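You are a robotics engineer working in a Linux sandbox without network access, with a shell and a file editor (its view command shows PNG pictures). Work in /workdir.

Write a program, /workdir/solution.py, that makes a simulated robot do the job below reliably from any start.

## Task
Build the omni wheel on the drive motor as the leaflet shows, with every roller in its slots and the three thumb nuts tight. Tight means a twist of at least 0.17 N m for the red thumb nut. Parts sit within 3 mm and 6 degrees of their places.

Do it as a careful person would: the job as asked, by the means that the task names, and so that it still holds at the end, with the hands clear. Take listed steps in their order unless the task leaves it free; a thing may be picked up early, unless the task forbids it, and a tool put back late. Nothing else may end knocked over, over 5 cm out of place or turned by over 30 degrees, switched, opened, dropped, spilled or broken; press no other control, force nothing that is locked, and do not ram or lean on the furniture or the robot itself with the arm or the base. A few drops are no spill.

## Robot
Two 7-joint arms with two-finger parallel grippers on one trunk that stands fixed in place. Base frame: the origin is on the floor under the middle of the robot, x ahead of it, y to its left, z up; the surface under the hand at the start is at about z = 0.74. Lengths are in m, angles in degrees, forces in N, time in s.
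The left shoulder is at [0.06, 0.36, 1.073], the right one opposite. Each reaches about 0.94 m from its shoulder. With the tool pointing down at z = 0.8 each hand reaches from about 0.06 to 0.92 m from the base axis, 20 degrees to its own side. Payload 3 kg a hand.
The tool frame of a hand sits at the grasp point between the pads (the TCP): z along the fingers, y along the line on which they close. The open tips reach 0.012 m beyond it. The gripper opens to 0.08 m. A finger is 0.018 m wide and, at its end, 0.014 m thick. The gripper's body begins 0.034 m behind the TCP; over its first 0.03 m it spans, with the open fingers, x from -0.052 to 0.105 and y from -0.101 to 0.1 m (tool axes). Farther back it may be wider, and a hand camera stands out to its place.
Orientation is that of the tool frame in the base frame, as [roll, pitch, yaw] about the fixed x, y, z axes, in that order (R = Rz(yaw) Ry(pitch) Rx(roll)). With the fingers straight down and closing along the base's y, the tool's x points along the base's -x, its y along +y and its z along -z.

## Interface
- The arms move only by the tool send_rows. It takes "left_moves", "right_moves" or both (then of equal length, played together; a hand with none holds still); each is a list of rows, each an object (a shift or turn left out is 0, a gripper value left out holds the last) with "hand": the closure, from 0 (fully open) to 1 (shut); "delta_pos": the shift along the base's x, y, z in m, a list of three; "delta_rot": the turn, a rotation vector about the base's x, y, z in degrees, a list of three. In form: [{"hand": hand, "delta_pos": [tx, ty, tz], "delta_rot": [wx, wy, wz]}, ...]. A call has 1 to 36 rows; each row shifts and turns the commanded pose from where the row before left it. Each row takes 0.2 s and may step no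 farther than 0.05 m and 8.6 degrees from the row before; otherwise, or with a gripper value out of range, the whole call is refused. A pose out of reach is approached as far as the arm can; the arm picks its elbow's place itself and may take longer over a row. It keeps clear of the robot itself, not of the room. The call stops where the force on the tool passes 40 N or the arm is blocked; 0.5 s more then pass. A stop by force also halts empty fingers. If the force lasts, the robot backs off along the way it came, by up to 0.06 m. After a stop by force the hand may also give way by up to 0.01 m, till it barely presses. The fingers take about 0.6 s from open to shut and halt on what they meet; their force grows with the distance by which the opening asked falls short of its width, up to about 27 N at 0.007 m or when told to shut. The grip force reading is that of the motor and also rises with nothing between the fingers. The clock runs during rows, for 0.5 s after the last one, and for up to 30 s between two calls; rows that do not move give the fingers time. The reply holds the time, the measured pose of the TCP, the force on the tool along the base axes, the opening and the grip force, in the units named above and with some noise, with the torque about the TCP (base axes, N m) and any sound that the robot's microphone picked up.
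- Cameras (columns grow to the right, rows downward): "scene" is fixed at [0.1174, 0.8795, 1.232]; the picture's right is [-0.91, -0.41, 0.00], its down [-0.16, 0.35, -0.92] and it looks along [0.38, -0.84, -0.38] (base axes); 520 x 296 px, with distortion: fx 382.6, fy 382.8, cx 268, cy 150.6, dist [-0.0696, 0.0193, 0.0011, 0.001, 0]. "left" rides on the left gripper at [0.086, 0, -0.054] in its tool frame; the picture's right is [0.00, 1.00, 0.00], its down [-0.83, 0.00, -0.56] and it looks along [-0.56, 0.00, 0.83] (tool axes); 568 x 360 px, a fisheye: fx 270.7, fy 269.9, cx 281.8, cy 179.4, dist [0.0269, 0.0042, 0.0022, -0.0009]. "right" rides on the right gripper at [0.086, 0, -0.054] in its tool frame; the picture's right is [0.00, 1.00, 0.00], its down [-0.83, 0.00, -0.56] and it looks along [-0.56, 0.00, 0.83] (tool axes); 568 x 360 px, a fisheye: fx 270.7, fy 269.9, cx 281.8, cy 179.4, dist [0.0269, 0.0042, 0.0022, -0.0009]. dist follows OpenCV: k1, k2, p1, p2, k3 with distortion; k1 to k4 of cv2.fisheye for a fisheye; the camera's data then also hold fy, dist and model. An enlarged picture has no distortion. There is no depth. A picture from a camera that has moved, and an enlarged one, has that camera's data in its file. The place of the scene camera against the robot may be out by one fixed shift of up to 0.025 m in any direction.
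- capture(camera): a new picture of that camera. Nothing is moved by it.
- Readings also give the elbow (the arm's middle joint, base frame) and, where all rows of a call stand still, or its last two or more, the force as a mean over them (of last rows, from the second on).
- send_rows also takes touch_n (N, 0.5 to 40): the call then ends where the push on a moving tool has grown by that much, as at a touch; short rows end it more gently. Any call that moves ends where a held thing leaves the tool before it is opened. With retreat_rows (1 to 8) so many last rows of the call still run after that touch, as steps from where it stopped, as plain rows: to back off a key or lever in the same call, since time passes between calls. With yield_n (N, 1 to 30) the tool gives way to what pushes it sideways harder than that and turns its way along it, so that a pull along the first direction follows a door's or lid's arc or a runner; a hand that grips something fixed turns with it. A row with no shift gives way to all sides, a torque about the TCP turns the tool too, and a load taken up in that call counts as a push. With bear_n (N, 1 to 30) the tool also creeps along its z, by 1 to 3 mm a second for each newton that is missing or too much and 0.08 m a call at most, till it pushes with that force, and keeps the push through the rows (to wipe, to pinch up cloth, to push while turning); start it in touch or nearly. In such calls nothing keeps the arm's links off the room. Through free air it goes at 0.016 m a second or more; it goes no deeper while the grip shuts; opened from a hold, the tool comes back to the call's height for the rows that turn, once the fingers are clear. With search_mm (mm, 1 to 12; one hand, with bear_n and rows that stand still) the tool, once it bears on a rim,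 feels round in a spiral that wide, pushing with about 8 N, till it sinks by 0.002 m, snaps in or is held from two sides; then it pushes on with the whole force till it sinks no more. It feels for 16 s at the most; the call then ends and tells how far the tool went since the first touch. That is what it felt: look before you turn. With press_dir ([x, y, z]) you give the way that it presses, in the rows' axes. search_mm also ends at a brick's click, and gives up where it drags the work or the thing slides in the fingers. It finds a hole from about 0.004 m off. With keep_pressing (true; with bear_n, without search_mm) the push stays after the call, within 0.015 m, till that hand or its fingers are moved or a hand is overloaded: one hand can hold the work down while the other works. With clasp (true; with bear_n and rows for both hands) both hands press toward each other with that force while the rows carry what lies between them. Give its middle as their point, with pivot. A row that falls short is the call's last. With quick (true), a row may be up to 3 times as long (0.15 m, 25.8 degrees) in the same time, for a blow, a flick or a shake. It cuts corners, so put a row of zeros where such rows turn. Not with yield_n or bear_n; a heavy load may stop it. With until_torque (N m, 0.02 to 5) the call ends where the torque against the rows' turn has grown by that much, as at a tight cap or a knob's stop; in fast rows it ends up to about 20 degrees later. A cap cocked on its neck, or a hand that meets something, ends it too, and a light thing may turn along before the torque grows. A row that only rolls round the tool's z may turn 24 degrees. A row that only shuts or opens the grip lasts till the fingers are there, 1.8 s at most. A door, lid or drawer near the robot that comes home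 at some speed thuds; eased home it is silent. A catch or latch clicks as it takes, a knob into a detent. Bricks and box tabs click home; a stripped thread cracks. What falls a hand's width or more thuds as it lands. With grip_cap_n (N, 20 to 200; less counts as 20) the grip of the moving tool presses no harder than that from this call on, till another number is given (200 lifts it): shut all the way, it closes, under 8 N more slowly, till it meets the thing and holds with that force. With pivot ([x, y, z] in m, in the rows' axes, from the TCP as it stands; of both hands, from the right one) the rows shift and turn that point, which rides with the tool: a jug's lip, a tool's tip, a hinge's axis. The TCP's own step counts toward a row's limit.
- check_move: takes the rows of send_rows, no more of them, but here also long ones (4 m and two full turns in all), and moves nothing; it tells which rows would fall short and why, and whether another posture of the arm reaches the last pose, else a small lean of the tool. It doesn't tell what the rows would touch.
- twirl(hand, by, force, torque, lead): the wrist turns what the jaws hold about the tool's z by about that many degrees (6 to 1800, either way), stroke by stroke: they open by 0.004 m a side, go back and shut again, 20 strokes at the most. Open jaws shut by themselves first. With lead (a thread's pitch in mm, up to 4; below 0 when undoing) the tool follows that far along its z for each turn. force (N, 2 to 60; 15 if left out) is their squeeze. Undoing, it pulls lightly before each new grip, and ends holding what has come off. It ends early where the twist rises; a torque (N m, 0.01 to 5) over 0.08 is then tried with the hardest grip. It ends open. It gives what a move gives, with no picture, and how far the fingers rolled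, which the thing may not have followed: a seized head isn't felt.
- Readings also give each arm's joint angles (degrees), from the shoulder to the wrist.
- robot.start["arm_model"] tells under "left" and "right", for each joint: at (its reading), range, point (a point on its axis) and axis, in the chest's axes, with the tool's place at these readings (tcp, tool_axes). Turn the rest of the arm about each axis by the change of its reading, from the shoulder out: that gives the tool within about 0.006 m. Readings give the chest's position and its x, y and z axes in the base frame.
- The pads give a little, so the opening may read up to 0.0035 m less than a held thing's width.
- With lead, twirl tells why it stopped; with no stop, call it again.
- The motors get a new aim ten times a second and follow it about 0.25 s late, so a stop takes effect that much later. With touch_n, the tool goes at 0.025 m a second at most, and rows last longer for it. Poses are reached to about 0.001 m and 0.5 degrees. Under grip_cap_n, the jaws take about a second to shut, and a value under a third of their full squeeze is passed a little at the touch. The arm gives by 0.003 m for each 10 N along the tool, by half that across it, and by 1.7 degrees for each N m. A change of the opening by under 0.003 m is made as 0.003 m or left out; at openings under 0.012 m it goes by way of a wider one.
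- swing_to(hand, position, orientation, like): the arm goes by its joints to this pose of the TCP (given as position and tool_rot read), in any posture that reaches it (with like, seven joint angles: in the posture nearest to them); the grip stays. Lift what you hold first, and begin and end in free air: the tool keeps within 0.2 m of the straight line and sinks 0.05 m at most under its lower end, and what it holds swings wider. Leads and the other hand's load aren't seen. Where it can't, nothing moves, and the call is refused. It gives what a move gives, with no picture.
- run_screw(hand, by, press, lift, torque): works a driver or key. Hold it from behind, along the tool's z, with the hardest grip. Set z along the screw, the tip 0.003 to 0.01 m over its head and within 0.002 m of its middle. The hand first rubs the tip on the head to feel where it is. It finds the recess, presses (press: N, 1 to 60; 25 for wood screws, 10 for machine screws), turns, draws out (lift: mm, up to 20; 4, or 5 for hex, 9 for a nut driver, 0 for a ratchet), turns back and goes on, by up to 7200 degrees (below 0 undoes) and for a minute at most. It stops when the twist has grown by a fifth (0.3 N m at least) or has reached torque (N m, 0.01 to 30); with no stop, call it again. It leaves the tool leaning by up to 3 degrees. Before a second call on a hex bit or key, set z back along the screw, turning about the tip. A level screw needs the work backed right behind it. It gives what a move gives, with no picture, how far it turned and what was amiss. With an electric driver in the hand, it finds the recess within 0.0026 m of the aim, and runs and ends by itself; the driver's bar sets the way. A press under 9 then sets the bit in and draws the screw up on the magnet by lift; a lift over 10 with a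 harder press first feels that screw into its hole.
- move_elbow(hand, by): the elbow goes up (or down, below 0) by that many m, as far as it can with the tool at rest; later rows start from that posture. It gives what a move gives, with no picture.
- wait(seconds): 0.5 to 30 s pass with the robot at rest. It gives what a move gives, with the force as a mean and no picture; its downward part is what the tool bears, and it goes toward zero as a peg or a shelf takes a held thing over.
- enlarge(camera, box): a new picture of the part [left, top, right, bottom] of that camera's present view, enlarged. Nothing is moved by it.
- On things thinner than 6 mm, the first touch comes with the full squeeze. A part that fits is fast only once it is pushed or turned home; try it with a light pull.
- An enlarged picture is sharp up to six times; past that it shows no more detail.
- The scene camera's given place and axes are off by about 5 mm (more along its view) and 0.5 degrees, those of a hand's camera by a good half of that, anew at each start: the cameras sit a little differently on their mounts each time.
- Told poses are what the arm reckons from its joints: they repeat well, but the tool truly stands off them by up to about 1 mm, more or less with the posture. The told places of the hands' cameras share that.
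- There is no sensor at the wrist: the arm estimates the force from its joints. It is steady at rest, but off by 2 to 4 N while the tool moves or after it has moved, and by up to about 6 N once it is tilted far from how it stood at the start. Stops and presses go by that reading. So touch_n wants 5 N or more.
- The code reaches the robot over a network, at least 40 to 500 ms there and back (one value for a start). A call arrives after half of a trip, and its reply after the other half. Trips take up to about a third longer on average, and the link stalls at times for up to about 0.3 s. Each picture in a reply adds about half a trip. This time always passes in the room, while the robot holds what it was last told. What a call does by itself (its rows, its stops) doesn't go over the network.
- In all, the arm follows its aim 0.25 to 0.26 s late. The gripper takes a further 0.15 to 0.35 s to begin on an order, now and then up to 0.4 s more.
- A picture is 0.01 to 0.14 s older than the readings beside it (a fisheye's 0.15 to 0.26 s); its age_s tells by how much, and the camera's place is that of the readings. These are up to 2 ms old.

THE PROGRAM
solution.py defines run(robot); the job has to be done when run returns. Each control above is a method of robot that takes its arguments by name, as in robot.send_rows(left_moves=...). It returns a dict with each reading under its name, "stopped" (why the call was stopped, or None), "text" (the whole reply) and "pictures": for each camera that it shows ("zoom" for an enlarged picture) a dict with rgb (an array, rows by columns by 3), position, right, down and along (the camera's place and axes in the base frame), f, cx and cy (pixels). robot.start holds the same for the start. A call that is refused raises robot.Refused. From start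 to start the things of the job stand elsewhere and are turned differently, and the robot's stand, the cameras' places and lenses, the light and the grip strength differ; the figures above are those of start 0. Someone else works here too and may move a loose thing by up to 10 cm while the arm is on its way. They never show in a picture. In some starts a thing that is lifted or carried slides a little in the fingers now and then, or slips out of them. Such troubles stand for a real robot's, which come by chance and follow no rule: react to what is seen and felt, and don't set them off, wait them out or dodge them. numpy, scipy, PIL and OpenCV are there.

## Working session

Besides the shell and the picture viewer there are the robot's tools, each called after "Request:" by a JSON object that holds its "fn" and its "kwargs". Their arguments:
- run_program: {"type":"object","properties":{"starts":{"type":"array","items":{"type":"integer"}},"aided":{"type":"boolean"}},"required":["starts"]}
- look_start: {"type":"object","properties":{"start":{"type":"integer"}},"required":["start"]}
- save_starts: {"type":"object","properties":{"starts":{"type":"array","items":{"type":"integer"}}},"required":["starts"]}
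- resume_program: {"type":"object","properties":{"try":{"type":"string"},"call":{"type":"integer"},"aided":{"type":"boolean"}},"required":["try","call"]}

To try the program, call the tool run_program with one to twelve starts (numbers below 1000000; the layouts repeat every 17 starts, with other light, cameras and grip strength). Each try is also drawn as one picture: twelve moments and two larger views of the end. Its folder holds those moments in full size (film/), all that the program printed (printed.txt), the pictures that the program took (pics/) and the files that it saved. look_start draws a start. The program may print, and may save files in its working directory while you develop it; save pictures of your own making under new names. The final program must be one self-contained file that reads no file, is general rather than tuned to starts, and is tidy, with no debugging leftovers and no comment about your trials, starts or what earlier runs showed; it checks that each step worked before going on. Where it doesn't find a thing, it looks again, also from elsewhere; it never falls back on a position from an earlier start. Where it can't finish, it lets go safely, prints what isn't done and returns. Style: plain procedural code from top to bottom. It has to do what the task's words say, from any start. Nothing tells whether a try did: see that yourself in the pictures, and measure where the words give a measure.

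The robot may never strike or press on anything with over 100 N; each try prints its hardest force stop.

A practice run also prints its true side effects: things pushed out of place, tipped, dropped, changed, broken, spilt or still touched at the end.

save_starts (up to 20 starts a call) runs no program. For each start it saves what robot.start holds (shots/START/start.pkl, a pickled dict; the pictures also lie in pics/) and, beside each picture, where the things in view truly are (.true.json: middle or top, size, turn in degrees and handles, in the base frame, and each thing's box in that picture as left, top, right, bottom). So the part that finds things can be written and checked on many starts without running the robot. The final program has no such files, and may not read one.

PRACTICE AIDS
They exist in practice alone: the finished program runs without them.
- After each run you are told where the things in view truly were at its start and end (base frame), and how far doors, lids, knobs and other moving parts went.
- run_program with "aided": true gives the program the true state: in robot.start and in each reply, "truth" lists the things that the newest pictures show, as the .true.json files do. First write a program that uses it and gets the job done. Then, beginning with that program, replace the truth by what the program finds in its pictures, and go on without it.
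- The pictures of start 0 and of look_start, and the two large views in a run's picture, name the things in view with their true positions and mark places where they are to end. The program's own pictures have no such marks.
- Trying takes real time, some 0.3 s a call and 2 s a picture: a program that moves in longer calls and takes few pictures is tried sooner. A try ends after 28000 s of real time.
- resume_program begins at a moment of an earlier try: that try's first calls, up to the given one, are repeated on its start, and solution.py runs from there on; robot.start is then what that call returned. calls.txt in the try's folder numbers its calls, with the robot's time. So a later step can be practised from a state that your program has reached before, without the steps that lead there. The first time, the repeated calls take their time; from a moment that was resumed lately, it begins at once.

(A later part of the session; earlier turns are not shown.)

```bash
cd /workdir && cat tmp/lg.sh && wc -l src/*.py && cat src/00_head.py src/10_parts.py
```

```text
#!/bin/sh
# events out of the ordinary
for d in /workdir/runs/$1*; do echo "== $(basename $d) picks $(grep -c 'PICK' $d/log.txt) grip $(grep -m1 shut $d/log.txt | awk '{print $5}') wiggles $(grep -c WIGGLE $d/log.txt) strokes $(grep -c 'nut z' $d/log.txt)"
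grep -E "ASIDE [a-z]|TROUBLE|CRASH|!|PRESS_HOME|DONE|${2:-zzzz}" $d/log.txt | sed -E 's/the force on the tool changed by.*/touch/; s/ star plate//; s/blue roller/roller/; s/  +/ /g; s/Trying again: //; s/(ASIDE .* d [0-9]+ lean [0-9]+).*/\1/' | cut -c1-${3:-150} | head -${4:-25}; done
   93 src/00_head.py
  165 src/10_parts.py
  143 src/20_vision.py
  169 src/25_finding.py
  245 src/30_arms.py
   80 src/35_cameras.py
  167 src/40_scene.py
  190 src/50_planning.py
  110 src/60_handling.py
  328 src/70_steps.py
 1690 total
"""Builds the omni wheel on the drive motor in the order of the leaflet.

Bush, grey plate, six rollers, orange plate, six rollers, white plate, clamp ring, three thumb nuts.
Parts are found by fitting their outlines to the hand cameras' pictures. Lengths are in m, angles
in degrees unless said otherwise. A pose is a pair (position, rotation matrix) in the base frame.
"""
import cv2
import numpy as np
from scipy.optimize import least_squares
from scipy.spatial.transform import Rotation

HANDS = ("left", "right")
UP = np.array([0.0, 0.0, 1.0])
DOWN = np.diag([-1.0, 1.0, -1.0])
state = {}


class Trouble(Exception):
    """A step did not work and may be tried again."""


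# ---------------------------------------------------------------- geometry

def turn(vector):
    """Rotation matrix of a rotation vector in radians."""
    return cv2.Rodrigues(np.asarray(vector, float))[0]


def rot_x(angle):
    return turn([np.radians(angle), 0, 0])


def rot_y(angle):
    return turn([0, np.radians(angle), 0])


def rot_z(angle):
    return turn([0, 0, np.radians(angle)])


def heading(vector):
    return np.degrees(np.arctan2(vector[1], vector[0]))


def direction(angle):
    return np.array([np.cos(np.radians(angle)), np.sin(np.radians(angle)), 0.0])


def wrap(angle, period=360.0):
    return (angle + period / 2) % period - period / 2


def lean_of(axis):
    """Angle between an axis and the vertical."""
    return np.degrees(np.arccos(min(1.0, abs(axis[2]))))


def apart(a, b):
    """Horizontal distance."""
    return np.hypot(a[0] - b[0], a[1] - b[1])


def placed(pose, points):
    return np.asarray(points) @ pose[1].T + pose[0]


def compose(outer, inner):
    return placed(outer, inner[0]), outer[1] @ inner[1]


def inverse(pose):
    return -pose[1].T @ pose[0], pose[1].T


def raised(pose, height):
    return pose[0] + height * UP, pose[1]


def backed(pose, distance):
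    return pose[0] - distance * pose[1][:, 2], pose[1]


def circle(radius, z, count, centre=(0.0, 0.0)):
    angles = np.arange(count) * 2 * np.pi / count
    return np.c_[centre[0] + radius * np.cos(angles), centre[1] + radius * np.sin(angles), np.full(count, z)]


def box(xs, ys, zs, step=1.0):
    """Points that fill a box."""
    axes = [np.linspace(a, b, 1 + max(1, int(np.ceil((b - a) / step)))) for a, b in (xs, ys, zs)]
    return np.stack(np.meshgrid(*axes), -1).reshape(-1, 3)


# ---------------------------------------------------------------- the parts

TABLE = 0.74
BOLT_CIRCLE = 0.029
HUB_RADIUS = 0.044
STAR_RADIUS = 0.0745
GAP_HALF = 0.01975
ROLLER_CIRCLE = 0.0625
ROLLER_RADIUS = 0.0125
ROLLER_HALF = 0.019
AXLE_RADIUS = 0.003
AXLE_HALF = 0.027
POCKET_SINK = 0.0035
BASE_HALF = 0.0641
BASE_TOP = 0.0089
BODY_RADIUS = 0.0399
FLANGE_TOP = 0.0658
SHAFT_TOP = 0.108
STUD_TOP = 0.131
NUT_RADIUS = 0.0125
NUT_HEIGHT = 0.016
BUSH_RADIUS = 0.0124
BUSH_HEIGHT = 0.044
LEAFLET_HALF = 0.21
STUDS = [BOLT_CIRCLE * direction(120 * k) for k in range(3)]

# A shape is a dict. outline(eye): the edges that an eye at this place in the shape's frame sees. cloud: points on its hull.
# height: that of its frame over the table. sway: how far it may lean there. rests: the ways in which it may lie.


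def stacked(pieces):
    return tuple(np.vstack(part) for part in zip(*pieces))


def rim(radius, z, count, centre=(0.0, 0.0), outward=1.0):
    """Outline of a level circle: points, normals and tangents."""
    normals = circle(1.0, 0.0, count)
    return circle(radius, z, count, centre), outward * normals, np.cross(UP, normals)


def line(start, end, z, count):
    """Outline of a level straight edge that has the solid on its left."""
    start, end = np.r_[start, z], np.r_[end, z]
    tangent = (end - start) / np.linalg.norm(end - start)
    points = start + (np.arange(count)[:, None] + 0.5) / count * (end - start)
    return points, np.tile(np.cross(tangent, UP), (count, 1)), np.tile(tangent, (count, 1))


def turned(piece, angle):
    return tuple(part @ rot_z(angle).T for part in piece)


def chosen(piece, keep):
    return tuple(part[keep] for part in piece)


def facing_away(piece, eye):
    """The top edges whose side walls the eye does not see."""
    return chosen(piece, np.sum(piece[1] * (eye - piece[0]), 1) < 0)


def not_behind(piece, eye, radius, top, centre=(0.0, 0.0)):
    """The points that an upright cylinder does not hide from the eye."""
    start, ray = piece[0][:, :2] - centre[:2], eye - piece[0]
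    share = np.clip(-np.sum(start * ray[:, :2], 1) / (np.sum(ray[:, :2] ** 2, 1) + 1e-12),
                    0, np.maximum(0, (top - piece[0][:, 2]) / ray[:, 2]))
    return chosen(piece, np.linalg.norm(start + share[:, None] * ray[:, :2], axis=1) > radius)


def lathe(profile, eye, step, centre=(0.0, 0.0)):
    """Silhouette of a convex body turned about z; the profile lists (radius, z) from below."""
    profile = np.array(profile, float)
    offset = np.r_[centre[:2], 0.0]
    eye = eye - offset
    far, bearing = max(1e-6, np.hypot(eye[0], eye[1])), np.arctan2(eye[1], eye[0])
    edges = np.diff(profile, axis=0)
    lengths = np.linalg.norm(edges, axis=1)
    faces = np.c_[edges[:, 1], -edges[:, 0]] / lengths[:, None]
    pieces = [(np.zeros((0, 3)),) * 3]
    for (r, z), edge, length, (out, up) in zip(profile, edges, lengths, faces):
        cosine = (r - up * (eye[2] - z) / out) / far if out > 1e-6 else 2.0
        if abs(cosine) < 0.98:
            count = max(1, round(length / step))
            stations = np.array([r, z]) + (np.arange(count)[:, None] + 0.5) / count * edge
            for angle in (bearing + np.arccos(cosine), bearing - np.arccos(cosine)):
                radial = np.array([np.cos(angle), np.sin(angle), 0.0])
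                pieces.append((stations[:, :1] * radial + stations[:, 1:] * UP + offset,
                               np.tile(out * radial + up * UP, (count, 1)),
                               np.tile(edge[0] * radial + edge[1] * UP, (count, 1)) / length))
    for (r, z), below, above in zip(profile[1:-1], faces[:-1], faces[1:]):
        points, radial, tangents = rim(r, z, max(12, round(2 * np.pi * r / step)))
        front = [np.sum((out * radial + up * UP) * (eye - points), 1) > 0 for out, up in (below, above)]
        normals = (below[0] + above[0]) * radial + (below[1] + above[1]) * UP
        pieces.append(chosen((points + offset, normals, tangents), front[0] != front[1]))
    return stacked(pieces)


def drum(radius, bottom, top, centre=(0.0, 0.0)):
    """Points on the top and the two rims of an upright cylinder."""
    rings = [(r, top) for r in np.arange(radius, 0, -0.008)] + [(radius, bottom)]
    return np.vstack([circle(r, z, max(8, round(r * 1200)), centre) for r, z in rings])


def bolt_holes(radius):
    return stacked([rim(radius, 0.0, 14, BOLT_CIRCLE * direction(60 * k), -1.0) for k in range(6)])


def star_plate(colour, thickness, gaps_at):
    """A star plate. Its frame lies in the top face with x through a bolt hole; gaps_at is the angle of a gap."""
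    holes = stacked([bolt_holes(0.0037), rim(0.013, 0.0, 30, outward=-1.0)])
    sector = stacked([chosen(rim(HUB_RADIUS, 0.0, 90), np.abs(wrap(np.arange(90) * 4.0)) < 22),
                      line((0.044, GAP_HALF), (0.057, GAP_HALF), 0.0, 6),
                      line((0.057, -GAP_HALF), (0.044, -GAP_HALF), 0.0, 6),
                      turned(line((STAR_RADIUS, -0.011), (STAR_RADIUS, 0.011), 0.0, 9), 30)])
    outer = stacked([turned(sector, gaps_at + 60 * k) for k in range(6)])
    return {"name": colour + " star plate", "colour": colour, "height": thickness, "gaps_at": gaps_at, "sway": 2,
            "edges": stacked([holes, outer]), "outline": lambda eye: stacked([holes, facing_away(outer, eye)]),
            "cloud": drum(STAR_RADIUS + 0.001, -thickness, 0.0)}


def motor_outline(eye):
    """The motor's frame lies on the table, with x through a stud."""
    foot = rim(BODY_RADIUS, BASE_TOP, 60)
    pieces = [not_behind(stacked([facing_away(BASE_EDGES, eye), BASE_SCREWS]), eye, BODY_RADIUS + 0.004, FLANGE_TOP),
              chosen(foot, np.sum(foot[1] * (eye - foot[0]), 1) > 0.02), rim(0.03815, FLANGE_TOP, 60),
              lathe([(0.008, FLANGE_TOP + 0.002), (0.008, SHAFT_TOP - 0.002)], eye, 0.003), rim(0.00655, SHAFT_TOP, 24)]
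    for stud in STUDS:
        pieces += [lathe([(0.0029, FLANGE_TOP + 0.002), (0.003, STUD_TOP - 0.002)], eye, 0.003, stud),
                   rim(0.002, STUD_TOP, 12, stud)]
    return stacked(pieces)


BASE_EDGES = stacked([turned(line((BASE_HALF, -0.06), (BASE_HALF, 0.06), BASE_TOP, 30), 90 * k) for k in range(4)])
BASE_SCREWS = stacked([turned(rim(0.00335, BASE_TOP + 0.001, 12, (0.04485, 0.04485)), 90 * k) for k in range(4)])
MOTOR = {"name": "drive motor", "outline": motor_outline,
         "cloud": np.vstack([circle(0.08, 0.0, 12), circle(0.023, STUD_TOP, 12)])}
GREY = star_plate("grey", 0.012, 0)
ORANGE = star_plate("orange", 0.028, 30)
WHITE = star_plate("white", 0.008, 30)
RING_EDGES = stacked([bolt_holes(0.00373), rim(0.0186, 0.0, 40, outward=-1.0), rim(0.0387, 0.0, 80)])
RING = {"name": "clamp ring", "colour": "metal", "height": 0.007, "sway": 2, "cloud": drum(0.039, -0.007, 0.0),
        "edges": RING_EDGES, "outline": lambda eye: RING_EDGES}
BARREL = ([(0.0088, -ROLLER_HALF)] + [(ROLLER_RADIUS - 6.7 * z * z, z) for z in np.linspace(-0.0177, 0.0177, 9)]
          + [(0.0088, ROLLER_HALF)])
BARREL_CLOUD = np.vstack([circle(r, z, 16) for r, z in BARREL])
LYING = [rot_z(angle) @ rot_y(90) for angle in range(0, 180, 10)]
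ROLLER = {"name": "blue roller", "colour": "blue", "tint": (-0.7, 0.0, 0.7), "height": ROLLER_RADIUS, "sway": 2,
          "bore": 0.0, "rests": LYING, "body": BARREL_CLOUD,
          "outline": lambda eye: lathe([(0, -ROLLER_HALF)] + BARREL + [(0, ROLLER_HALF)], eye, 0.001),
          "cloud": np.vstack([BARREL_CLOUD, drum(AXLE_RADIUS, -AXLE_HALF, AXLE_HALF)])}
NUT_HEAD = [(0, -0.01), (0.0122, -0.01), (0.0122, -0.001), (0.0115, 0.0), (0, 0.0)]
NUT = {"name": "red thumb nut", "colour": "red", "height": NUT_HEIGHT, "sway": 2, "bore": 0.003, "rests": [np.eye(3)],
       "outline": lambda eye: stacked([rim(0.0115, 0.0, 60) if np.linalg.norm(eye) < 0.165 else lathe(NUT_HEAD, eye, 0.001),
                                       rim(0.00335, 0.0, 24, outward=-1.0)]),
       "body": drum(NUT_RADIUS, -0.01, 0.0), "cloud": drum(NUT_RADIUS, -NUT_HEIGHT, 0.0)}
BUSH_WALL = [(0, -BUSH_HEIGHT), (0.0118, -BUSH_HEIGHT), (BUSH_RADIUS, 0.0006 - BUSH_HEIGHT), (BUSH_RADIUS, -0.0006),
             (0.0118, 0.0), (0, 0.0)]
BUSH_CLOUD = drum(BUSH_RADIUS, -BUSH_HEIGHT, 0.0)
BUSH = {"name": "brass bush", "colour": "brass", "height": BUSH_HEIGHT, "sway": 0.5, "bore": 0.009, "rests": [np.eye(3)],
        "outline": lambda eye: stacked([lathe(BUSH_WALL, eye, 0.0015)] + [rim(0.00833, 0.0, 36, outward=-1.0)] * int(eye[2] > 0.06)),
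        "body": BUSH_CLOUD, "cloud": BUSH_CLOUD}
FALLEN_BUSH = dict(BUSH, height=BUSH_RADIUS, bore=0.0, rests=LYING)
LEAFLET_CLOUD = box((0.0, 0.3), (-LEAFLET_HALF - 0.005, LEAFLET_HALF + 0.005), (0.0, 0.0), 0.012) @ rot_y(-60).T
```

```bash
cd /workdir && cat src/20_vision.py src/25_finding.py
```

```text
# ---------------------------------------------------------------- fitting outlines to pictures

def project(view, points):
    local = (np.asarray(points) - view["pose"][0]) @ view["pose"][1]
    return view["centre"] + view["f"] * local[..., :2] / np.maximum(local[..., 2:], 1e-3)


def on_plane(view, pixels, z):
    """Where the rays through these pixels meet a level plane."""
    flat = (np.asarray(pixels, float) - view["centre"]) / view["f"]
    rays = np.concatenate([flat, np.ones_like(flat[..., :1])], -1) @ view["pose"][1].T
    return view["pose"][0] + rays * (z - view["pose"][0][2]) / np.minimum(rays[..., 2:], -0.05)


def no_lower(view, pose, z):
    """A pose drawn up along its line of sight if it lies lower than it can: one picture tells distances least well."""
    return on_plane(view, project(view, pose[0]), max(pose[0][2], z)), pose[1]


def sample(image, pixels):
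    pixels = np.asarray(pixels, np.float32)
    grid = pixels if pixels.ndim == 3 else pixels[None]
    values = cv2.remap(image, grid[..., 0], grid[..., 1], cv2.INTER_LINEAR, borderMode=cv2.BORDER_CONSTANT)
    return values if pixels.ndim == 3 else values[0]


def silhouette(view, cloud):
    return cv2.convexHull(np.round(np.clip(project(view, cloud), -4000, 4000)).astype(np.int32))


def unhidden(view, clouds):
    """Mask of the pixels that neither the hand nor one of these convex clouds covers."""
    mask = np.zeros(view["image"].shape[:2], np.uint8)
    mask[3:-3, 3:-3] = 1
    for cloud in list(clouds) + view["hand"]:
        if ((cloud - view["pose"][0]) @ view["pose"][1][:, 2]).min() > 0.005:
            cv2.fillConvexPoly(mask, silhouette(view, cloud), 0)
    return cv2.erode(mask, np.ones((5, 5), np.uint8))


def find_edges(view, points, normals, tangents, reach, tint):
    """For each outline point the nearest strong edge across it: pixel, unit normal and whether one was found.

    With a tint (weights of red, green and blue) only edges count at which that tint fades outward.
    """
    pixels = project(view, points)
    along = project(view, points + 1e-4 * tangents) - pixels
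    along /= np.linalg.norm(along, axis=1, keepdims=True) + 1e-12
    across = np.c_[along[:, 1], -along[:, 0]]
    across *= np.where(np.sum(across * (project(view, points + 1e-4 * normals) - pixels), 1) < 0, -1, 1)[:, None]
    steps = np.arange(-reach - 1, reach + 1.01, 0.5)
    lines = pixels[:, None] + steps[None, :, None] * across[:, None]
    profile = sum(sample(view["image"], lines + k * along[:, None]) for k in (-1.5, 0, 1.5)) / 3
    slope = profile[:, 3:] - profile[:, :-3]
    steps = (steps[3:] + steps[:-3]) / 2
    strength = np.linalg.norm(slope, axis=2) if tint is None else np.maximum(-slope @ np.array(tint), 0)
    middle = strength[:, 1:-1]
    peaks = (middle >= strength[:, :-2]) & (middle > strength[:, 2:]) & (middle > 3.0)
    score = np.where(peaks, np.sqrt(middle) * np.exp(-0.5 * (steps[1:-1] / reach) ** 2), 0)
    best, rows = score.argmax(1) + 1, np.arange(len(points))
    a, b, c = strength[rows, best - 1], strength[rows, best], strength[rows, best + 1]
    offset = steps[best] + np.clip(0.25 * (a - c) / np.minimum(a - 2 * b + c, -1e-6), -0.25, 0.25)
    return pixels + offset[:, None] * across, across, score.max(1) > 0


def visible_outline(view, shape, pose, mask):
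    points, normals, tangents = shape["outline"](placed(inverse(pose), view["pose"][0]))
    if len(points):
        seen = sample(mask, project(view, placed(pose, points))) > 0
        points, normals, tangents = points[seen], normals[seen], tangents[seen]
    return points, normals, tangents


def match_outline(view, shape, pose, mask, reach):
    """Outline points of the shape with the edges found for them, and how many were looked for."""
    points, normals, tangents = visible_outline(view, shape, pose, mask)
    if len(points) < 12:
        return np.zeros((0, 3)), np.zeros((0, 2)), np.zeros((0, 2)), 1
    pixels, across, found = find_edges(view, placed(pose, points), normals @ pose[1].T, tangents @ pose[1].T,
                                       np.ceil(reach), shape.get("tint"))
    return points[found], pixels[found], across[found], len(points)


def misfit(view, pose, match):
    points, pixels, across, _ = match
    return np.sum((project(view, placed(pose, points)) - pixels) * across, 1)


def pixels_per_metre(view, point):
    return view["f"] / max(0.02, (point - view["pose"][0]) @ view["pose"][1][:, 2])


def softened(errors):
    """Residuals whose squares grow slowly for outliers."""
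    return np.sign(errors) * np.sqrt(np.log1p(errors ** 2))


def spans(view, point, reach):
    """Shrinking distances in pixels within which to look for edges."""
    density = pixels_per_metre(view, point)
    last = max(2.0, 0.0004 * density)
    return np.r_[np.geomspace(max(last, reach * density), last, 5), last]


def agreement(view, pose, match, span):
    return np.sum(np.abs(misfit(view, pose, match)) < 0.45 * span) / match[3]


def fit(view, shape, guess, spread, reach=0.003, hiding=()):
    """Pose of a shape from its edges, and the share of its outline that agrees with the picture.

    spread: how far the guess may be off, as (sideways, in height, in lean, in heading).
    """
    sideways, height, lean, head = spread
    scale = np.array([sideways, sideways, height, np.radians(lean), np.radians(lean), np.radians(head)])
    mask = unhidden(view, hiding)

    def moved(x):
        return guess[0] + x[:3] * scale[:3], turn(x[3:] * scale[3:]) @ guess[1]

    def cost(x):
        return np.r_[softened(4 * misfit(view, moved(x), match) / span), x]

    x = np.zeros(6)
    for span in spans(view, guess[0], reach):
        match = match_outline(view, shape, moved(x), mask, span)
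        x = least_squares(cost, x, method="lm", max_nfev=60).x
    return moved(x), agreement(view, moved(x), match, span)


def fit_closely(view, shape, guess, spread, reach, hiding=()):
    """A fit that starts anew from other distances and reaches until the outline agrees."""
    eye = view["pose"][0]
    best = fit(view, shape, guess, spread, reach, hiding)
    ray = (best[0][0] - eye) / np.linalg.norm(best[0][0] - eye)
    nearest = eye + ray * ((guess[0] - eye) @ ray)
    starts = [(nearest + depth * ray, 0.0008) for depth in (0.0, 0.004, -0.004)] + [(guess[0], reach / 3), (guess[0], 2 * reach)]
    for position, span in starts:
        if best[1] < 0.95:
            best = max(best, fit(view, shape, (position, guess[1]), spread, span, hiding), key=lambda result: result[1])
    return best


# ---------------------------------------------------------------- finding things in a picture

WOOD = np.array([185, 156, 121], np.float32)


def ramp(values, low, high):
    return np.clip((values - low) / (high - low), 0, 1).astype(np.float32)


def balanced(image):
    """The picture with its colours scaled so that the wooden table top has its usual colour."""
    red, green, blue = np.moveaxis(image + 4, -1, 0)
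    wood = (np.abs(green / red - 0.87) < 0.13) & (np.abs(blue / green - 0.73) < 0.12) & (red > 90)
    return image * (WOOD / np.median(image[wood], 0)) if wood.mean() > 0.02 else image


def colour_map(image, colour):
    """How well each pixel of a balanced picture has the named colour, from 0 to 1."""
    red, green, blue = np.moveaxis(image + 4, -1, 0)
    neutral = ramp(np.abs(red - blue) / (red + blue), 0.16, 0.1) * ramp(np.abs(red - green) / (red + green), 0.1, 0.06)
    light = WOOD[0]
    return {"blue": lambda: ramp((blue - red) / (blue + red), 0.2, 0.34) * ramp(blue, 22, 36),
            "red": lambda: ramp(green / red, 0.44, 0.34) * ramp(red, 28, 40),
            "brass": lambda: ramp(blue / green, 0.65, 0.55) * ramp(green / red, 0.52, 0.6),
            "orange": lambda: ramp(green / red, 0.74, 0.66) * ramp(blue / red, 0.52, 0.44),
            "grey": lambda: neutral * ramp(green / light, 0.8, 0.66),
            "white": lambda: neutral * ramp(green / light, 0.66, 0.8),
            "metal": lambda: neutral * ramp(green / light, 0.3, 0.45)}[colour]()


def plan_of(view, centre, half, grain, hiding):
    """The picture laid flat on the level plane through a centre, the mask of what is seen there, and the places."""
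    steps = np.arange(-round(half / grain), round(half / grain) + 1) * grain
    places = centre + np.stack(np.meshgrid(steps, steps, [0.0]), -1)[:, :, 0]
    pixels = project(view, places)
    blur = 0.4 * grain * pixels_per_metre(view, centre)
    image = balanced(cv2.GaussianBlur(view["image"], (0, 0), blur) if blur > 0.8 else view["image"])
    return sample(image, pixels), sample(unhidden(view, hiding), pixels), places


def cast(view, points, centre):
    """Where points appear in a plan, relative to its centre."""
    return (on_plane(view, project(view, points), centre[2]) - centre)[:, :2]


def correlate(field, kernel):
    return cv2.filter2D(field.astype(np.float32), -1, kernel.astype(np.float32), borderType=cv2.BORDER_CONSTANT)


def match_edges(view, outlines, centre, half, grain, hiding, colour=None):
    """The best match among outlines, given about the centre: its score, its number and where the centre goes."""
    image, seen, places = plan_of(view, centre, half, grain, hiding)
    dx, dy = (cv2.Sobel(image, cv2.CV_32F, a, 1 - a) / 8 for a in (1, 0))
    field = np.sum((dx + 1j * dy) ** 2, 2) / (np.sum(dx ** 2 + dy ** 2, 2) + 60) * seen
    gate = 1.0
    if colour:
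        size = round(0.06 / grain) | 1
        gate = ramp(cv2.blur(colour_map(image, colour) * seen, (size, size)), 0.2, 0.4)
    best = (0.0, 0, centre)
    for number, (points, _, tangents) in enumerate(outlines):
        flat = cast(view, centre + points, centre)
        along = (cast(view, centre + points + 1e-4 * tangents, centre) - flat) @ [1, 1j]
        reach = int(np.abs(flat).max() / grain) + 2
        kernel = np.zeros((2 * reach + 1,) * 2, complex)
        cells = np.round(flat / grain).astype(int) + reach
        np.add.at(kernel, (cells[:, 1], cells[:, 0]), -(along / np.abs(along)) ** 2 / len(points))
        scores = (correlate(field.real, kernel.real) + correlate(field.imag, kernel.imag)) * gate
        peak = np.unravel_index(scores.argmax(), scores.shape)
        if scores[peak] > best[0]:
            best = (scores[peak], number, places[peak])
    return best


def footprint(view, z):
    """Middle and half width of what a picture shows of a level plane."""
    size = view["image"].shape[0]
    corners = on_plane(view, [[0, 0], [0, size], [size, 0], [size, size]], z)
    corners[:, :2] = np.clip(corners[:, :2], view["pose"][0][:2] - 0.42, view["pose"][0][:2] + 0.42)
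    return (corners.min(0) + corners.max(0)) / 2, np.ptp(corners, axis=0).max() / 2


def find_flat(view, shape, hiding):
    """A plate or the ring on the table, as a list of at most one pose."""
    centre, half = footprint(view, TABLE + shape["height"])
    angles = np.arange(0, 60, 3)
    score, number, place = match_edges(view, [turned(shape["edges"], angle) for angle in angles],
                                       centre, half, 0.0014, hiding, shape["colour"])
    if score < 0.52:
        return []
    pose, quality = fit(view, shape, (place, rot_z(angles[number])), (0.003, 0.003, 1, 3), 0.002, hiding)
    return [pose] if quality > 0.6 else []


def find_small(view, shape, hiding):
    """Poses of all rollers, nuts or bushes in a picture, by their colour and then their edges."""
    grain, reach = 0.001, 48
    centre, half = footprint(view, TABLE + shape["height"])
    image, seen, places = plan_of(view, centre, half, grain, hiding)
    tinted = colour_map(image, shape["colour"]) * seen
    count, labels, stats, _ = cv2.connectedComponentsWithStats((tinted > 0.5).astype(np.uint8))
    found = []
    for left, top, width, height, area in stats[1:]:
        if area < 60 or max(width, height) > 150:
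            continue
        window = np.s_[max(0, top - 12):top + height + 12, max(0, left - 12):left + width + 12]
        middle = places[top + height // 2, left + width // 2]
        bodies = np.zeros((len(shape["rests"]), 2 * reach + 1, 2 * reach + 1), np.uint8)
        for body, frame in zip(bodies, shape["rests"]):
            flat = cast(view, placed((middle, frame), shape["body"]), middle)
            cv2.fillConvexPoly(body, cv2.convexHull(np.round(flat / grain + reach).astype(np.int32)), 1)
        bands = [cv2.dilate(body, np.ones((7, 7), np.uint8)) - body for body in bodies]
        cv2.circle(bodies[0], (reach, reach), round(shape["bore"] / grain), 0, -1)
        rest = tinted[window].copy()
        for _ in range(4):
            scores = np.array([correlate(rest, body / body.sum() - 0.6 * band / band.sum())
                               for body, band in zip(bodies, bands)])
            number, row, column = np.unravel_index(scores.argmax(), scores.shape)
            if scores[number, row, column] < 0.33:
                break
            guess = (places[window][row, column], shape["rests"][number])
            taken = cv2.warpAffine(bodies[number], np.float32([[1, 0, column - reach], [0, 1, row - reach]]), rest.shape[::-1])
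            rest[taken > 0] = 0
            pose, quality = fit(view, shape, guess, (0.003, 0.002, 0.3, 8), 0.003, hiding)
            if quality > 0.74 and all(apart(pose[0], other[0]) > 0.015 for other in found):
                found.append(no_lower(view, pose, centre[2]))
    return found


def find_leaflet(view):
    """Pose of the leaflet's foot: the middle of its lower edge, with x pointing behind it."""
    grain = 0.003
    centre, half = footprint(view, TABLE)
    image, seen, places = plan_of(view, centre, half + 0.06, grain, ())
    paper = (colour_map(image, "metal") - 0.5) * seen
    steps = np.arange(-90, 91) * grain
    grid = np.stack(np.meshgrid(steps, steps, [0.0]), -1)[:, :, 0]
    best = (0.0, None)
    for angle in np.arange(-24, 25, 1.5):
        behind, across, _ = np.moveaxis(np.abs(grid @ rot_z(angle) - [-1, 0, 0]) - [1, 0, 0], -1, 0)
        inside = (behind > 0) & (behind < 0.04) & (across < LEAFLET_HALF)
        outside = (behind > -0.015) & (behind < 0.025) & (across < LEAFLET_HALF + 0.04) & ~inside
        scores = correlate(paper, inside / inside.sum() - outside / outside.sum())
        peak = np.unravel_index(scores.argmax(), scores.shape)
        if scores[peak] > best[0]:
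            best = (scores[peak], (places[peak], rot_z(angle)))
    return best[1] if best[0] > 0.45 else None


def find_motor(view, hiding):
    """Rough pose of the motor by its square base; which way the studs stand is left open."""
    centre, half = footprint(view, TABLE + BASE_TOP)
    angles = np.arange(0, 90, 3)
    score, number, place = match_edges(view, [turned(BASE_EDGES, angle) for angle in angles],
                                       centre, half, 0.0014, hiding, "metal")
    return (place - BASE_TOP * UP, rot_z(angles[number])) if score > 0.45 else None


def match_pose(view, shape, guess, turns):
    """The pose of the motor or of a plate within 0.11 m of a guess, trying these turns of it: the score and the pose."""
    frames = [rot_z(angle) @ guess[1] for angle in turns]
    middle = FLANGE_TOP * UP * (shape is MOTOR)
    outlines = []
    for frame in frames:
        points, normals, tangents = shape["outline"](placed(inverse((guess[0], frame)), view["pose"][0]))
        outlines.append((points @ frame.T - middle, normals @ frame.T, tangents @ frame.T))
    score, number, place = match_edges(view, outlines, guess[0] + middle, 0.11, 0.0008, ())
    return score, (place - middle, frames[number])
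```

```bash
cd /workdir && cat src/30_arms.py src/35_cameras.py
```

```text
# ---------------------------------------------------------------- the arms

FINGERTIP = 0.012


def command(name, **arguments):
    robot = state["robot"]
    try:
        state["reading"] = getattr(robot, name)(**arguments)
    except robot.Refused as refusal:
        raise Trouble("%s was refused: %s" % (name, refusal))
    return state["reading"]


def tool(hand):
    reading = state["reading"]
    return (np.array(reading[hand + "_position"], float),
            Rotation.from_euler("xyz", reading[hand + "_tool_rot"], degrees=True).as_matrix())


def opening(hand):
    return state["reading"][hand + "_opening"]


def joint_angles(hand):
    return np.array(state["reading"][hand + "_joint angles"], float)


def other_hand(hand):
    return HANDS[hand == "left"]


def side(hand):
    return 1 if hand == "left" else -1


def shoulder(hand):
    start = state["robot"].start
    return np.array(start["chest position"]) + np.array(start["arm_model"][hand]["point"][1]) @ start["chest axes"]


def forward(hand, joints):
    """Tool positions, tool axes and Jacobians for rows of joint angles."""
    start = state["robot"].start
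    model = start["arm_model"][hand]
    frames = np.tile(np.array(start["chest axes"], float).T, (len(joints), 1, 1))
    origins = np.array(start["chest position"], float)
    axes, points = [], []
    for k in range(7):
        axis, point = np.array(model["axis"][k]) / np.linalg.norm(model["axis"][k]), np.array(model["point"][k])
        axes.append(frames @ axis)
        points.append(frames @ point + origins)
        frames = frames @ Rotation.from_rotvec(np.radians(joints[:, k:k + 1] - model["at"][k]) * axis).as_matrix()
        origins = points[-1] - frames @ point
    positions = frames @ np.array(model["tcp"]) + origins
    axes, points = np.stack(axes, 2), np.stack(points, 2)
    jacobians = np.concatenate([np.cross(axes, positions[:, :, None] - points, axis=1), axes], 1)
    return positions, frames @ np.array(model["tool_axes"]).T, jacobians


def postures(hand, poses):
    """Elbow-up joint angles for these tool poses, and how awkward each is (infinite out of reach)."""
    positions, frames = (np.array(part) for part in zip(*poses))
    limits = np.array(state["robot"].start["arm_model"][hand]["range"], float)
    limits[0, 1], limits[3, 0] = 71.0, 38.0
    joints = np.tile([0.0, 10.0, 0.0, 120.0, 0.0, 50.0, 0.0], (len(poses), 1))
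    free = [0, 1, 3, 4, 5, 6]
    for step in range(32):
        at, axes, jacobians = forward(hand, joints)
        if step < 8:
            twist = np.cross(axes[:, :, 2], frames[:, :, 2])
        else:
            twist = Rotation.from_matrix(frames @ axes.transpose(0, 2, 1)).as_rotvec()
        error = np.c_[positions - at, twist]
        jacobians = jacobians[:, :, free]
        normal = jacobians.transpose(0, 2, 1) @ jacobians + 1e-4 * np.eye(6)
        change = np.degrees(np.linalg.solve(normal, jacobians.transpose(0, 2, 1) @ error[:, :, None])[:, :, 0])
        joints[:, free] += change * np.minimum(1, 25 / (np.abs(change).max(1, keepdims=True) + 1e-9))
        joints[:, :6] = np.clip(joints[:, :6], limits[:6, 0], limits[:6, 1])
    joints[:, 6] = limits[6].mean() + wrap(joints[:, 6] - limits[6].mean())
    margins = np.minimum(joints - limits[:, 0], limits[:, 1] - joints)
    awkward = np.sum(np.maximum(0, 1 - margins / 25) ** 2, 1)
    possible = (np.abs(error).max(1) < 1e-3) & (margins.min(1) > 3)
    return joints, np.where(possible, awkward, np.inf)


def hand_blocks(width):
    """The hand as blocks in the tool frame: x from, x to, |y| from, |y| to, z of the end nearest to the tips."""
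    half = width / 2
    return np.array([[-0.009, 0.009, half, half + 0.0145, FINGERTIP],
                     [-0.01, 0.01, half + 0.007, half + 0.02, -0.005],
                     [-0.0105, 0.0105, half + 0.014, half + 0.026, -0.013],
                     [-0.021, 0.021, -1.0, 0.102, -0.034],
                     [-0.052, -0.021, -1.0, 0.02, -0.043],
                     [0.021, 0.08, -1.0, 0.016, -0.056],
                     [0.08, 0.1, -1.0, 0.016, -0.048],
                     [0.1, 0.113, -1.0, 0.016, -0.056]])


def clearance(pose, width, cloud):
    """Least distance from the hand, and all that stands above it, to a cloud of points or to the table."""
    blocks = hand_blocks(width)
    heights = (pose[0][2] - TABLE + np.minimum(blocks[:, 0] * pose[1][2, 0], blocks[:, 1] * pose[1][2, 0])
               - blocks[:, 3] * abs(pose[1][2, 1]) + blocks[:, 4] * pose[1][2, 2])
    local = (cloud - pose[0]) @ pose[1]
    x, y, z = local[np.abs(local[:, :2]).max(1) < 0.15].T[:, :, None]
    gaps = np.stack([np.maximum(blocks[:, 0] - x, x - blocks[:, 1]),
                     np.maximum(blocks[:, 2] - np.abs(y), np.abs(y) - blocks[:, 3]), z - blocks[:, 4]])
    distances = np.linalg.norm(np.maximum(gaps, 0), axis=0) + np.minimum(gaps.max(0), 0)
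    return min(distances.min(initial=1.0), heights.min() + 0.003)


def move(hand, pose, step=0.03, **options):
    """A straight move of the tool; tells why it was stopped, if it was."""
    position, frame = tool(hand)
    shift, twist = pose[0] - position, Rotation.from_matrix(pose[1] @ frame.T).as_rotvec(degrees=True)
    count = int(np.clip(np.ceil(max(np.linalg.norm(shift) / step, np.linalg.norm(twist) / 6)), 1, 36))
    row = {"delta_pos": (shift / count).tolist(), "delta_rot": (twist / count).tolist()}
    return command("send_rows", **{hand + "_moves": [row] * count}, **options)["stopped"]


def feel(hand, pose, force=8.0):
    """A slow move that ends at a touch."""
    return move(hand, pose, 0.004, touch_n=force)


def settle(hand, pose):
    """Takes out what the joints' friction left of a move's error."""
    for _ in range(3):
        if np.linalg.norm(pose[0] - tool(hand)[0]) > 0.0004:
            move(hand, pose)


def wiggle(hand, centre, size):
    """Presses down lightly while circling and turning to and fro about a point, so that a part finds its way in."""
    start = tool(hand)
    poses = [compose((centre - 0.002 * UP + size * direction(angle), rot_z(1200 * size * direction(2 * angle)[1])),
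                     (start[0] - centre, start[1])) for angle in range(0, 361, 20)]
    poses = [start] + poses + [raised(start, -0.002)]
    rows = [{"delta_pos": (b[0] - a[0]).tolist(), "delta_rot": Rotation.from_matrix(b[1] @ a[1].T).as_rotvec(degrees=True).tolist()}
            for a, b in zip(poses, poses[1:])]
    command("send_rows", **{hand + "_moves": rows})


def roll(hand, angle, step, sink=0.0, **options):
    """Turns the upright tool about itself, anticlockwise from above; tells why it was stopped, if it was."""
    count = max(1, int(np.ceil(abs(angle) / step)))
    rows = [{"delta_rot": (-angle / count * tool(hand)[1][:, 2]).tolist()}] * count
    return command("send_rows", **{hand + "_moves": [{"delta_pos": [0.0, 0.0, -sink]}] * (sink > 0) + rows}, **options)["stopped"]


def rise(hand):
    """Draws the hand back from whatever it is near, until it is well over the studs."""
    position, frame = tool(hand)
    height = TABLE + STUD_TOP + 0.08 - position[2]
    if height > 0.005:
        way = UP if position[2] > TABLE + FLANGE_TOP or lean_of(frame[:, 2]) > 50 else frame[:, 2] / frame[2, 2]
        move(hand, (position + height * way, frame), 0.015)


def set_fingers(hand, width):
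    command("send_rows", **{hand + "_moves": [{"hand": float(1 - width / 0.08)}]})
    return opening(hand)


def way_is_clear(hand, start, end):
    """Whether the hand and its load stay clear of everything on the way between two postures."""
    positions, frames, _ = forward(hand, start + np.linspace(0, 1, 20)[1:-1, None] * (end - start))
    cloud, load = obstacles(), state["load"][hand]
    for pose in zip(positions, frames):
        if clearance(pose, opening(hand), cloud) < 0.012:
            return False
        if load:
            carried = placed(compose(pose, load["held"]), load["shape"]["cloud"])
            low, high = carried.min(0) - 0.012, carried.max(0) + 0.012
            if np.any(np.all(cloud > low, 1) & np.all(cloud[:, :2] < high[:2], 1)):
                return False
    return True


def find_way(hand, start, end):
    """Postures that lead from one posture to another, over higher ones where the direct way is not clear."""
    for back in (0, 8, 16, 28):
        higher = [0, -back, 0, -back / 2, 0, back / 2, 0]
        shares = (0.25, 0.75) if back or abs(end[0] - start[0]) > 60 else ()
        way = [start] + [start + share * (end - start) + higher for share in shares] + [end]
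        if all(way_is_clear(hand, a, b) for a, b in zip(way, way[1:])):
            return way[1:]
    raise Trouble("the %s arm has no clear way" % hand)


def swing(hand, pose):
    """Takes the tool through free air to a pose."""
    joints, awkward = postures(hand, [pose])
    if not np.isfinite(awkward[0]):
        raise Trouble("the %s arm does not reach there" % hand)
    for posture in find_way(hand, joint_angles(hand), joints[0]):
        positions, frames, _ = forward(hand, posture[None])
        stopped = command("swing_to", hand=hand, position=positions[0].tolist(), like=posture.tolist(),
                          orientation=Rotation.from_matrix(frames[0]).as_euler("xyz", degrees=True).tolist())["stopped"]
        if stopped:
            raise Trouble("the %s arm was stopped on its way: %s" % (hand, stopped))


def parking(hand):
    return np.array([0.36, side(hand) * 0.68, 1.2]), rot_z(side(hand) * 45) @ DOWN


def parked(hand):
    return np.linalg.norm(tool(hand)[0] - parking(hand)[0]) < 0.05


def park(hand):
    if not parked(hand):
        swing(hand, parking(hand))


def travel(hand, pose):
    """Sends the other arm out of the way and this one to a pose."""
    state["aim"] = (hand, pose)
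    park(other_hand(hand))
    swing(hand, pose)


def reach_costs(hand, poses, hovers):
    """How ill each pose suits an arm that comes to it from a pose above. Aims that have failed cost more."""
    joints, awkward = postures(hand, poses + hovers)
    wrist = np.abs(joints[:len(poses), 6] - joint_angles(hand)[6]) / 900
    failures = [sum(arm == hand and apart(aim[0], hover[0]) < 0.025 and np.trace(aim[1].T @ hover[1]) > 2.7
                    for arm, aim in state["failed"]) for hover in hovers]
    return awkward[:len(poses)] + 0.5 * awkward[len(poses):] + wrist + np.array(failures) + 0.6 * parked(hand)


def travel_to_any(poses, hands=HANDS):
    """Takes the hand that suits best to the one of these poses that suits it best, and tells which hand it is."""
    cloud = obstacles()
    cramped = [0.0 if clearance(pose, 0.08, cloud) > 0.015 else np.inf for pose in poses]
    costs = np.array([reach_costs(hand, poses, poses) + cramped for hand in hands])
    if not np.isfinite(costs.min()):
        raise Trouble("no arm reaches there")
    row, column = np.unravel_index(costs.argmin(), costs.shape)
    travel(hands[row], poses[column])
    return hands[row]


# ---------------------------------------------------------------- the hand cameras

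MOUNT = (np.array([0.086, 0.0, -0.0547]), rot_y(-34.26) @ rot_z(90))


def camera_on(pose, correction):
    """The camera's pose for a tool pose; the correction is the mount's shift (m) and turn (radians)."""
    return compose(pose, (MOUNT[0] + correction[:3], turn(correction[3:]) @ MOUNT[1]))


def finger_clouds(pose, width):
    pad = box((-0.0095, 0.0095), (width / 2 - 0.0005, width / 2 + 0.015), (-0.006, FINGERTIP + 0.0005))
    stem = np.vstack([box((-0.01, 0.01), (width / 2 + 0.005, width / 2 + 0.015), (-0.006, -0.004)),
                      box((-0.011, 0.011), (width / 2 + 0.013, width / 2 + 0.027), (-0.034, -0.02))])
    body = box((-0.021, 0.021), (0.0, 0.102), (-0.04, -0.033))
    return [placed(pose, part * [1, sign, 1]) for part in (pad, stem, body) for sign in (-1, 1)]


def fisheye_pixels(hand, points):
    lens = state["robot"].start["pictures"][hand]
    local = placed(inverse(camera_on(tool(hand), state["mount"][hand])), points)
    across = np.maximum(np.hypot(local[:, 0], local[:, 1]), 1e-9)
    angle = np.arctan2(across, local[:, 2])
    angle = angle * (1 + sum(k * angle ** (2 * n + 2) for n, k in enumerate(lens["dist"])))
    return np.array([lens["cx"], lens["cy"]]) + lens["f"] * (angle / across)[:, None] * local[:, :2]


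def look(hand, points):
    """An enlarged picture, taken at rest, that shows these points as far as the lens does."""
    command("wait", seconds=0.5)
    rows, columns = state["robot"].start["pictures"][hand]["rgb"].shape[:2]
    pixels = fisheye_pixels(hand, np.asarray(points))
    low, high = np.clip([pixels.min(0), pixels.max(0)], 0, [columns, rows])
    half = np.clip((high - low).max() / 2, 45, rows / 2)
    middle = np.clip((low + high) / 2, half, [columns - half, rows - half])
    picture = state["robot"].enlarge(camera=hand, box=[int(edge) for edge in np.r_[middle - half, middle + half]])
    picture = picture["pictures"]["zoom"]
    axes = Rotation.from_matrix(np.array([picture["right"], picture["down"], picture["along"]]).T).as_matrix()
    pose = (tool(hand)[0], axes @ MOUNT[1].T)
    return {"image": cv2.GaussianBlur(picture["rgb"].astype(np.float32), (0, 0), 0.8), "f": picture["f"],
            "centre": np.array([picture["cx"], picture["cy"]]), "tool": pose,
            "pose": camera_on(pose, state["mount"][hand]), "hand": finger_clouds(pose, opening(hand))}


def viewpoint(point, distance, yaw, tilt, slant):
    """Tool pose that has the camera this far from a point, which it sees at a slant from the vertical.

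    At yaw 0 the camera looks away from the robot; a tilt turns its axis from 34 degrees toward straight down.
    """
    frame = rot_z(yaw) @ rot_y(tilt) @ DOWN
    eye = point + distance * (np.cos(np.radians(slant)) * UP - np.sin(np.radians(slant)) * direction(yaw))
    return eye - frame @ MOUNT[0], frame


def solve_mount(views, motors):
    """The mount's correction and the motor's pose that explain all views, given the motor as each view has it.

    Also tells how well the worst view agrees with them.
    """
    start = (np.r_[np.mean([pose[0][:2] for pose in motors], 0), TABLE], motors[0][1])
    scale = np.r_[[0.005] * 3, [0.007] * 3, 0.02, 0.02, 0.001, 0.1]

    def unpacked(x):
        x = x * scale
        return [dict(view, pose=camera_on(view["tool"], x[:6])) for view in views], (start[0] + x[6:9], turn(x[9] * UP) @ start[1])

    def cost(x):
        corrected, motor = unpacked(x)
        return np.concatenate([0.4 * softened(4 * misfit(view, motor, match) / span)
                               for view, match in zip(corrected, matches)] + [x])

    x = np.zeros(10)
    matches = [match_outline(view, MOTOR, pose, unhidden(view, ()), 2) for view, pose in zip(views, motors)]
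    for span in (40, 8, 6, 4, 3, 2, 2):
        x = least_squares(cost, x, method="lm").x
        corrected, motor = unpacked(x)
        matches = [match_outline(view, MOTOR, motor, unhidden(view, ()), min(span, 8)) for view in corrected]
    return (x * scale)[:6], motor, min(agreement(view, motor, match, 2) for view, match in zip(corrected, matches))
```

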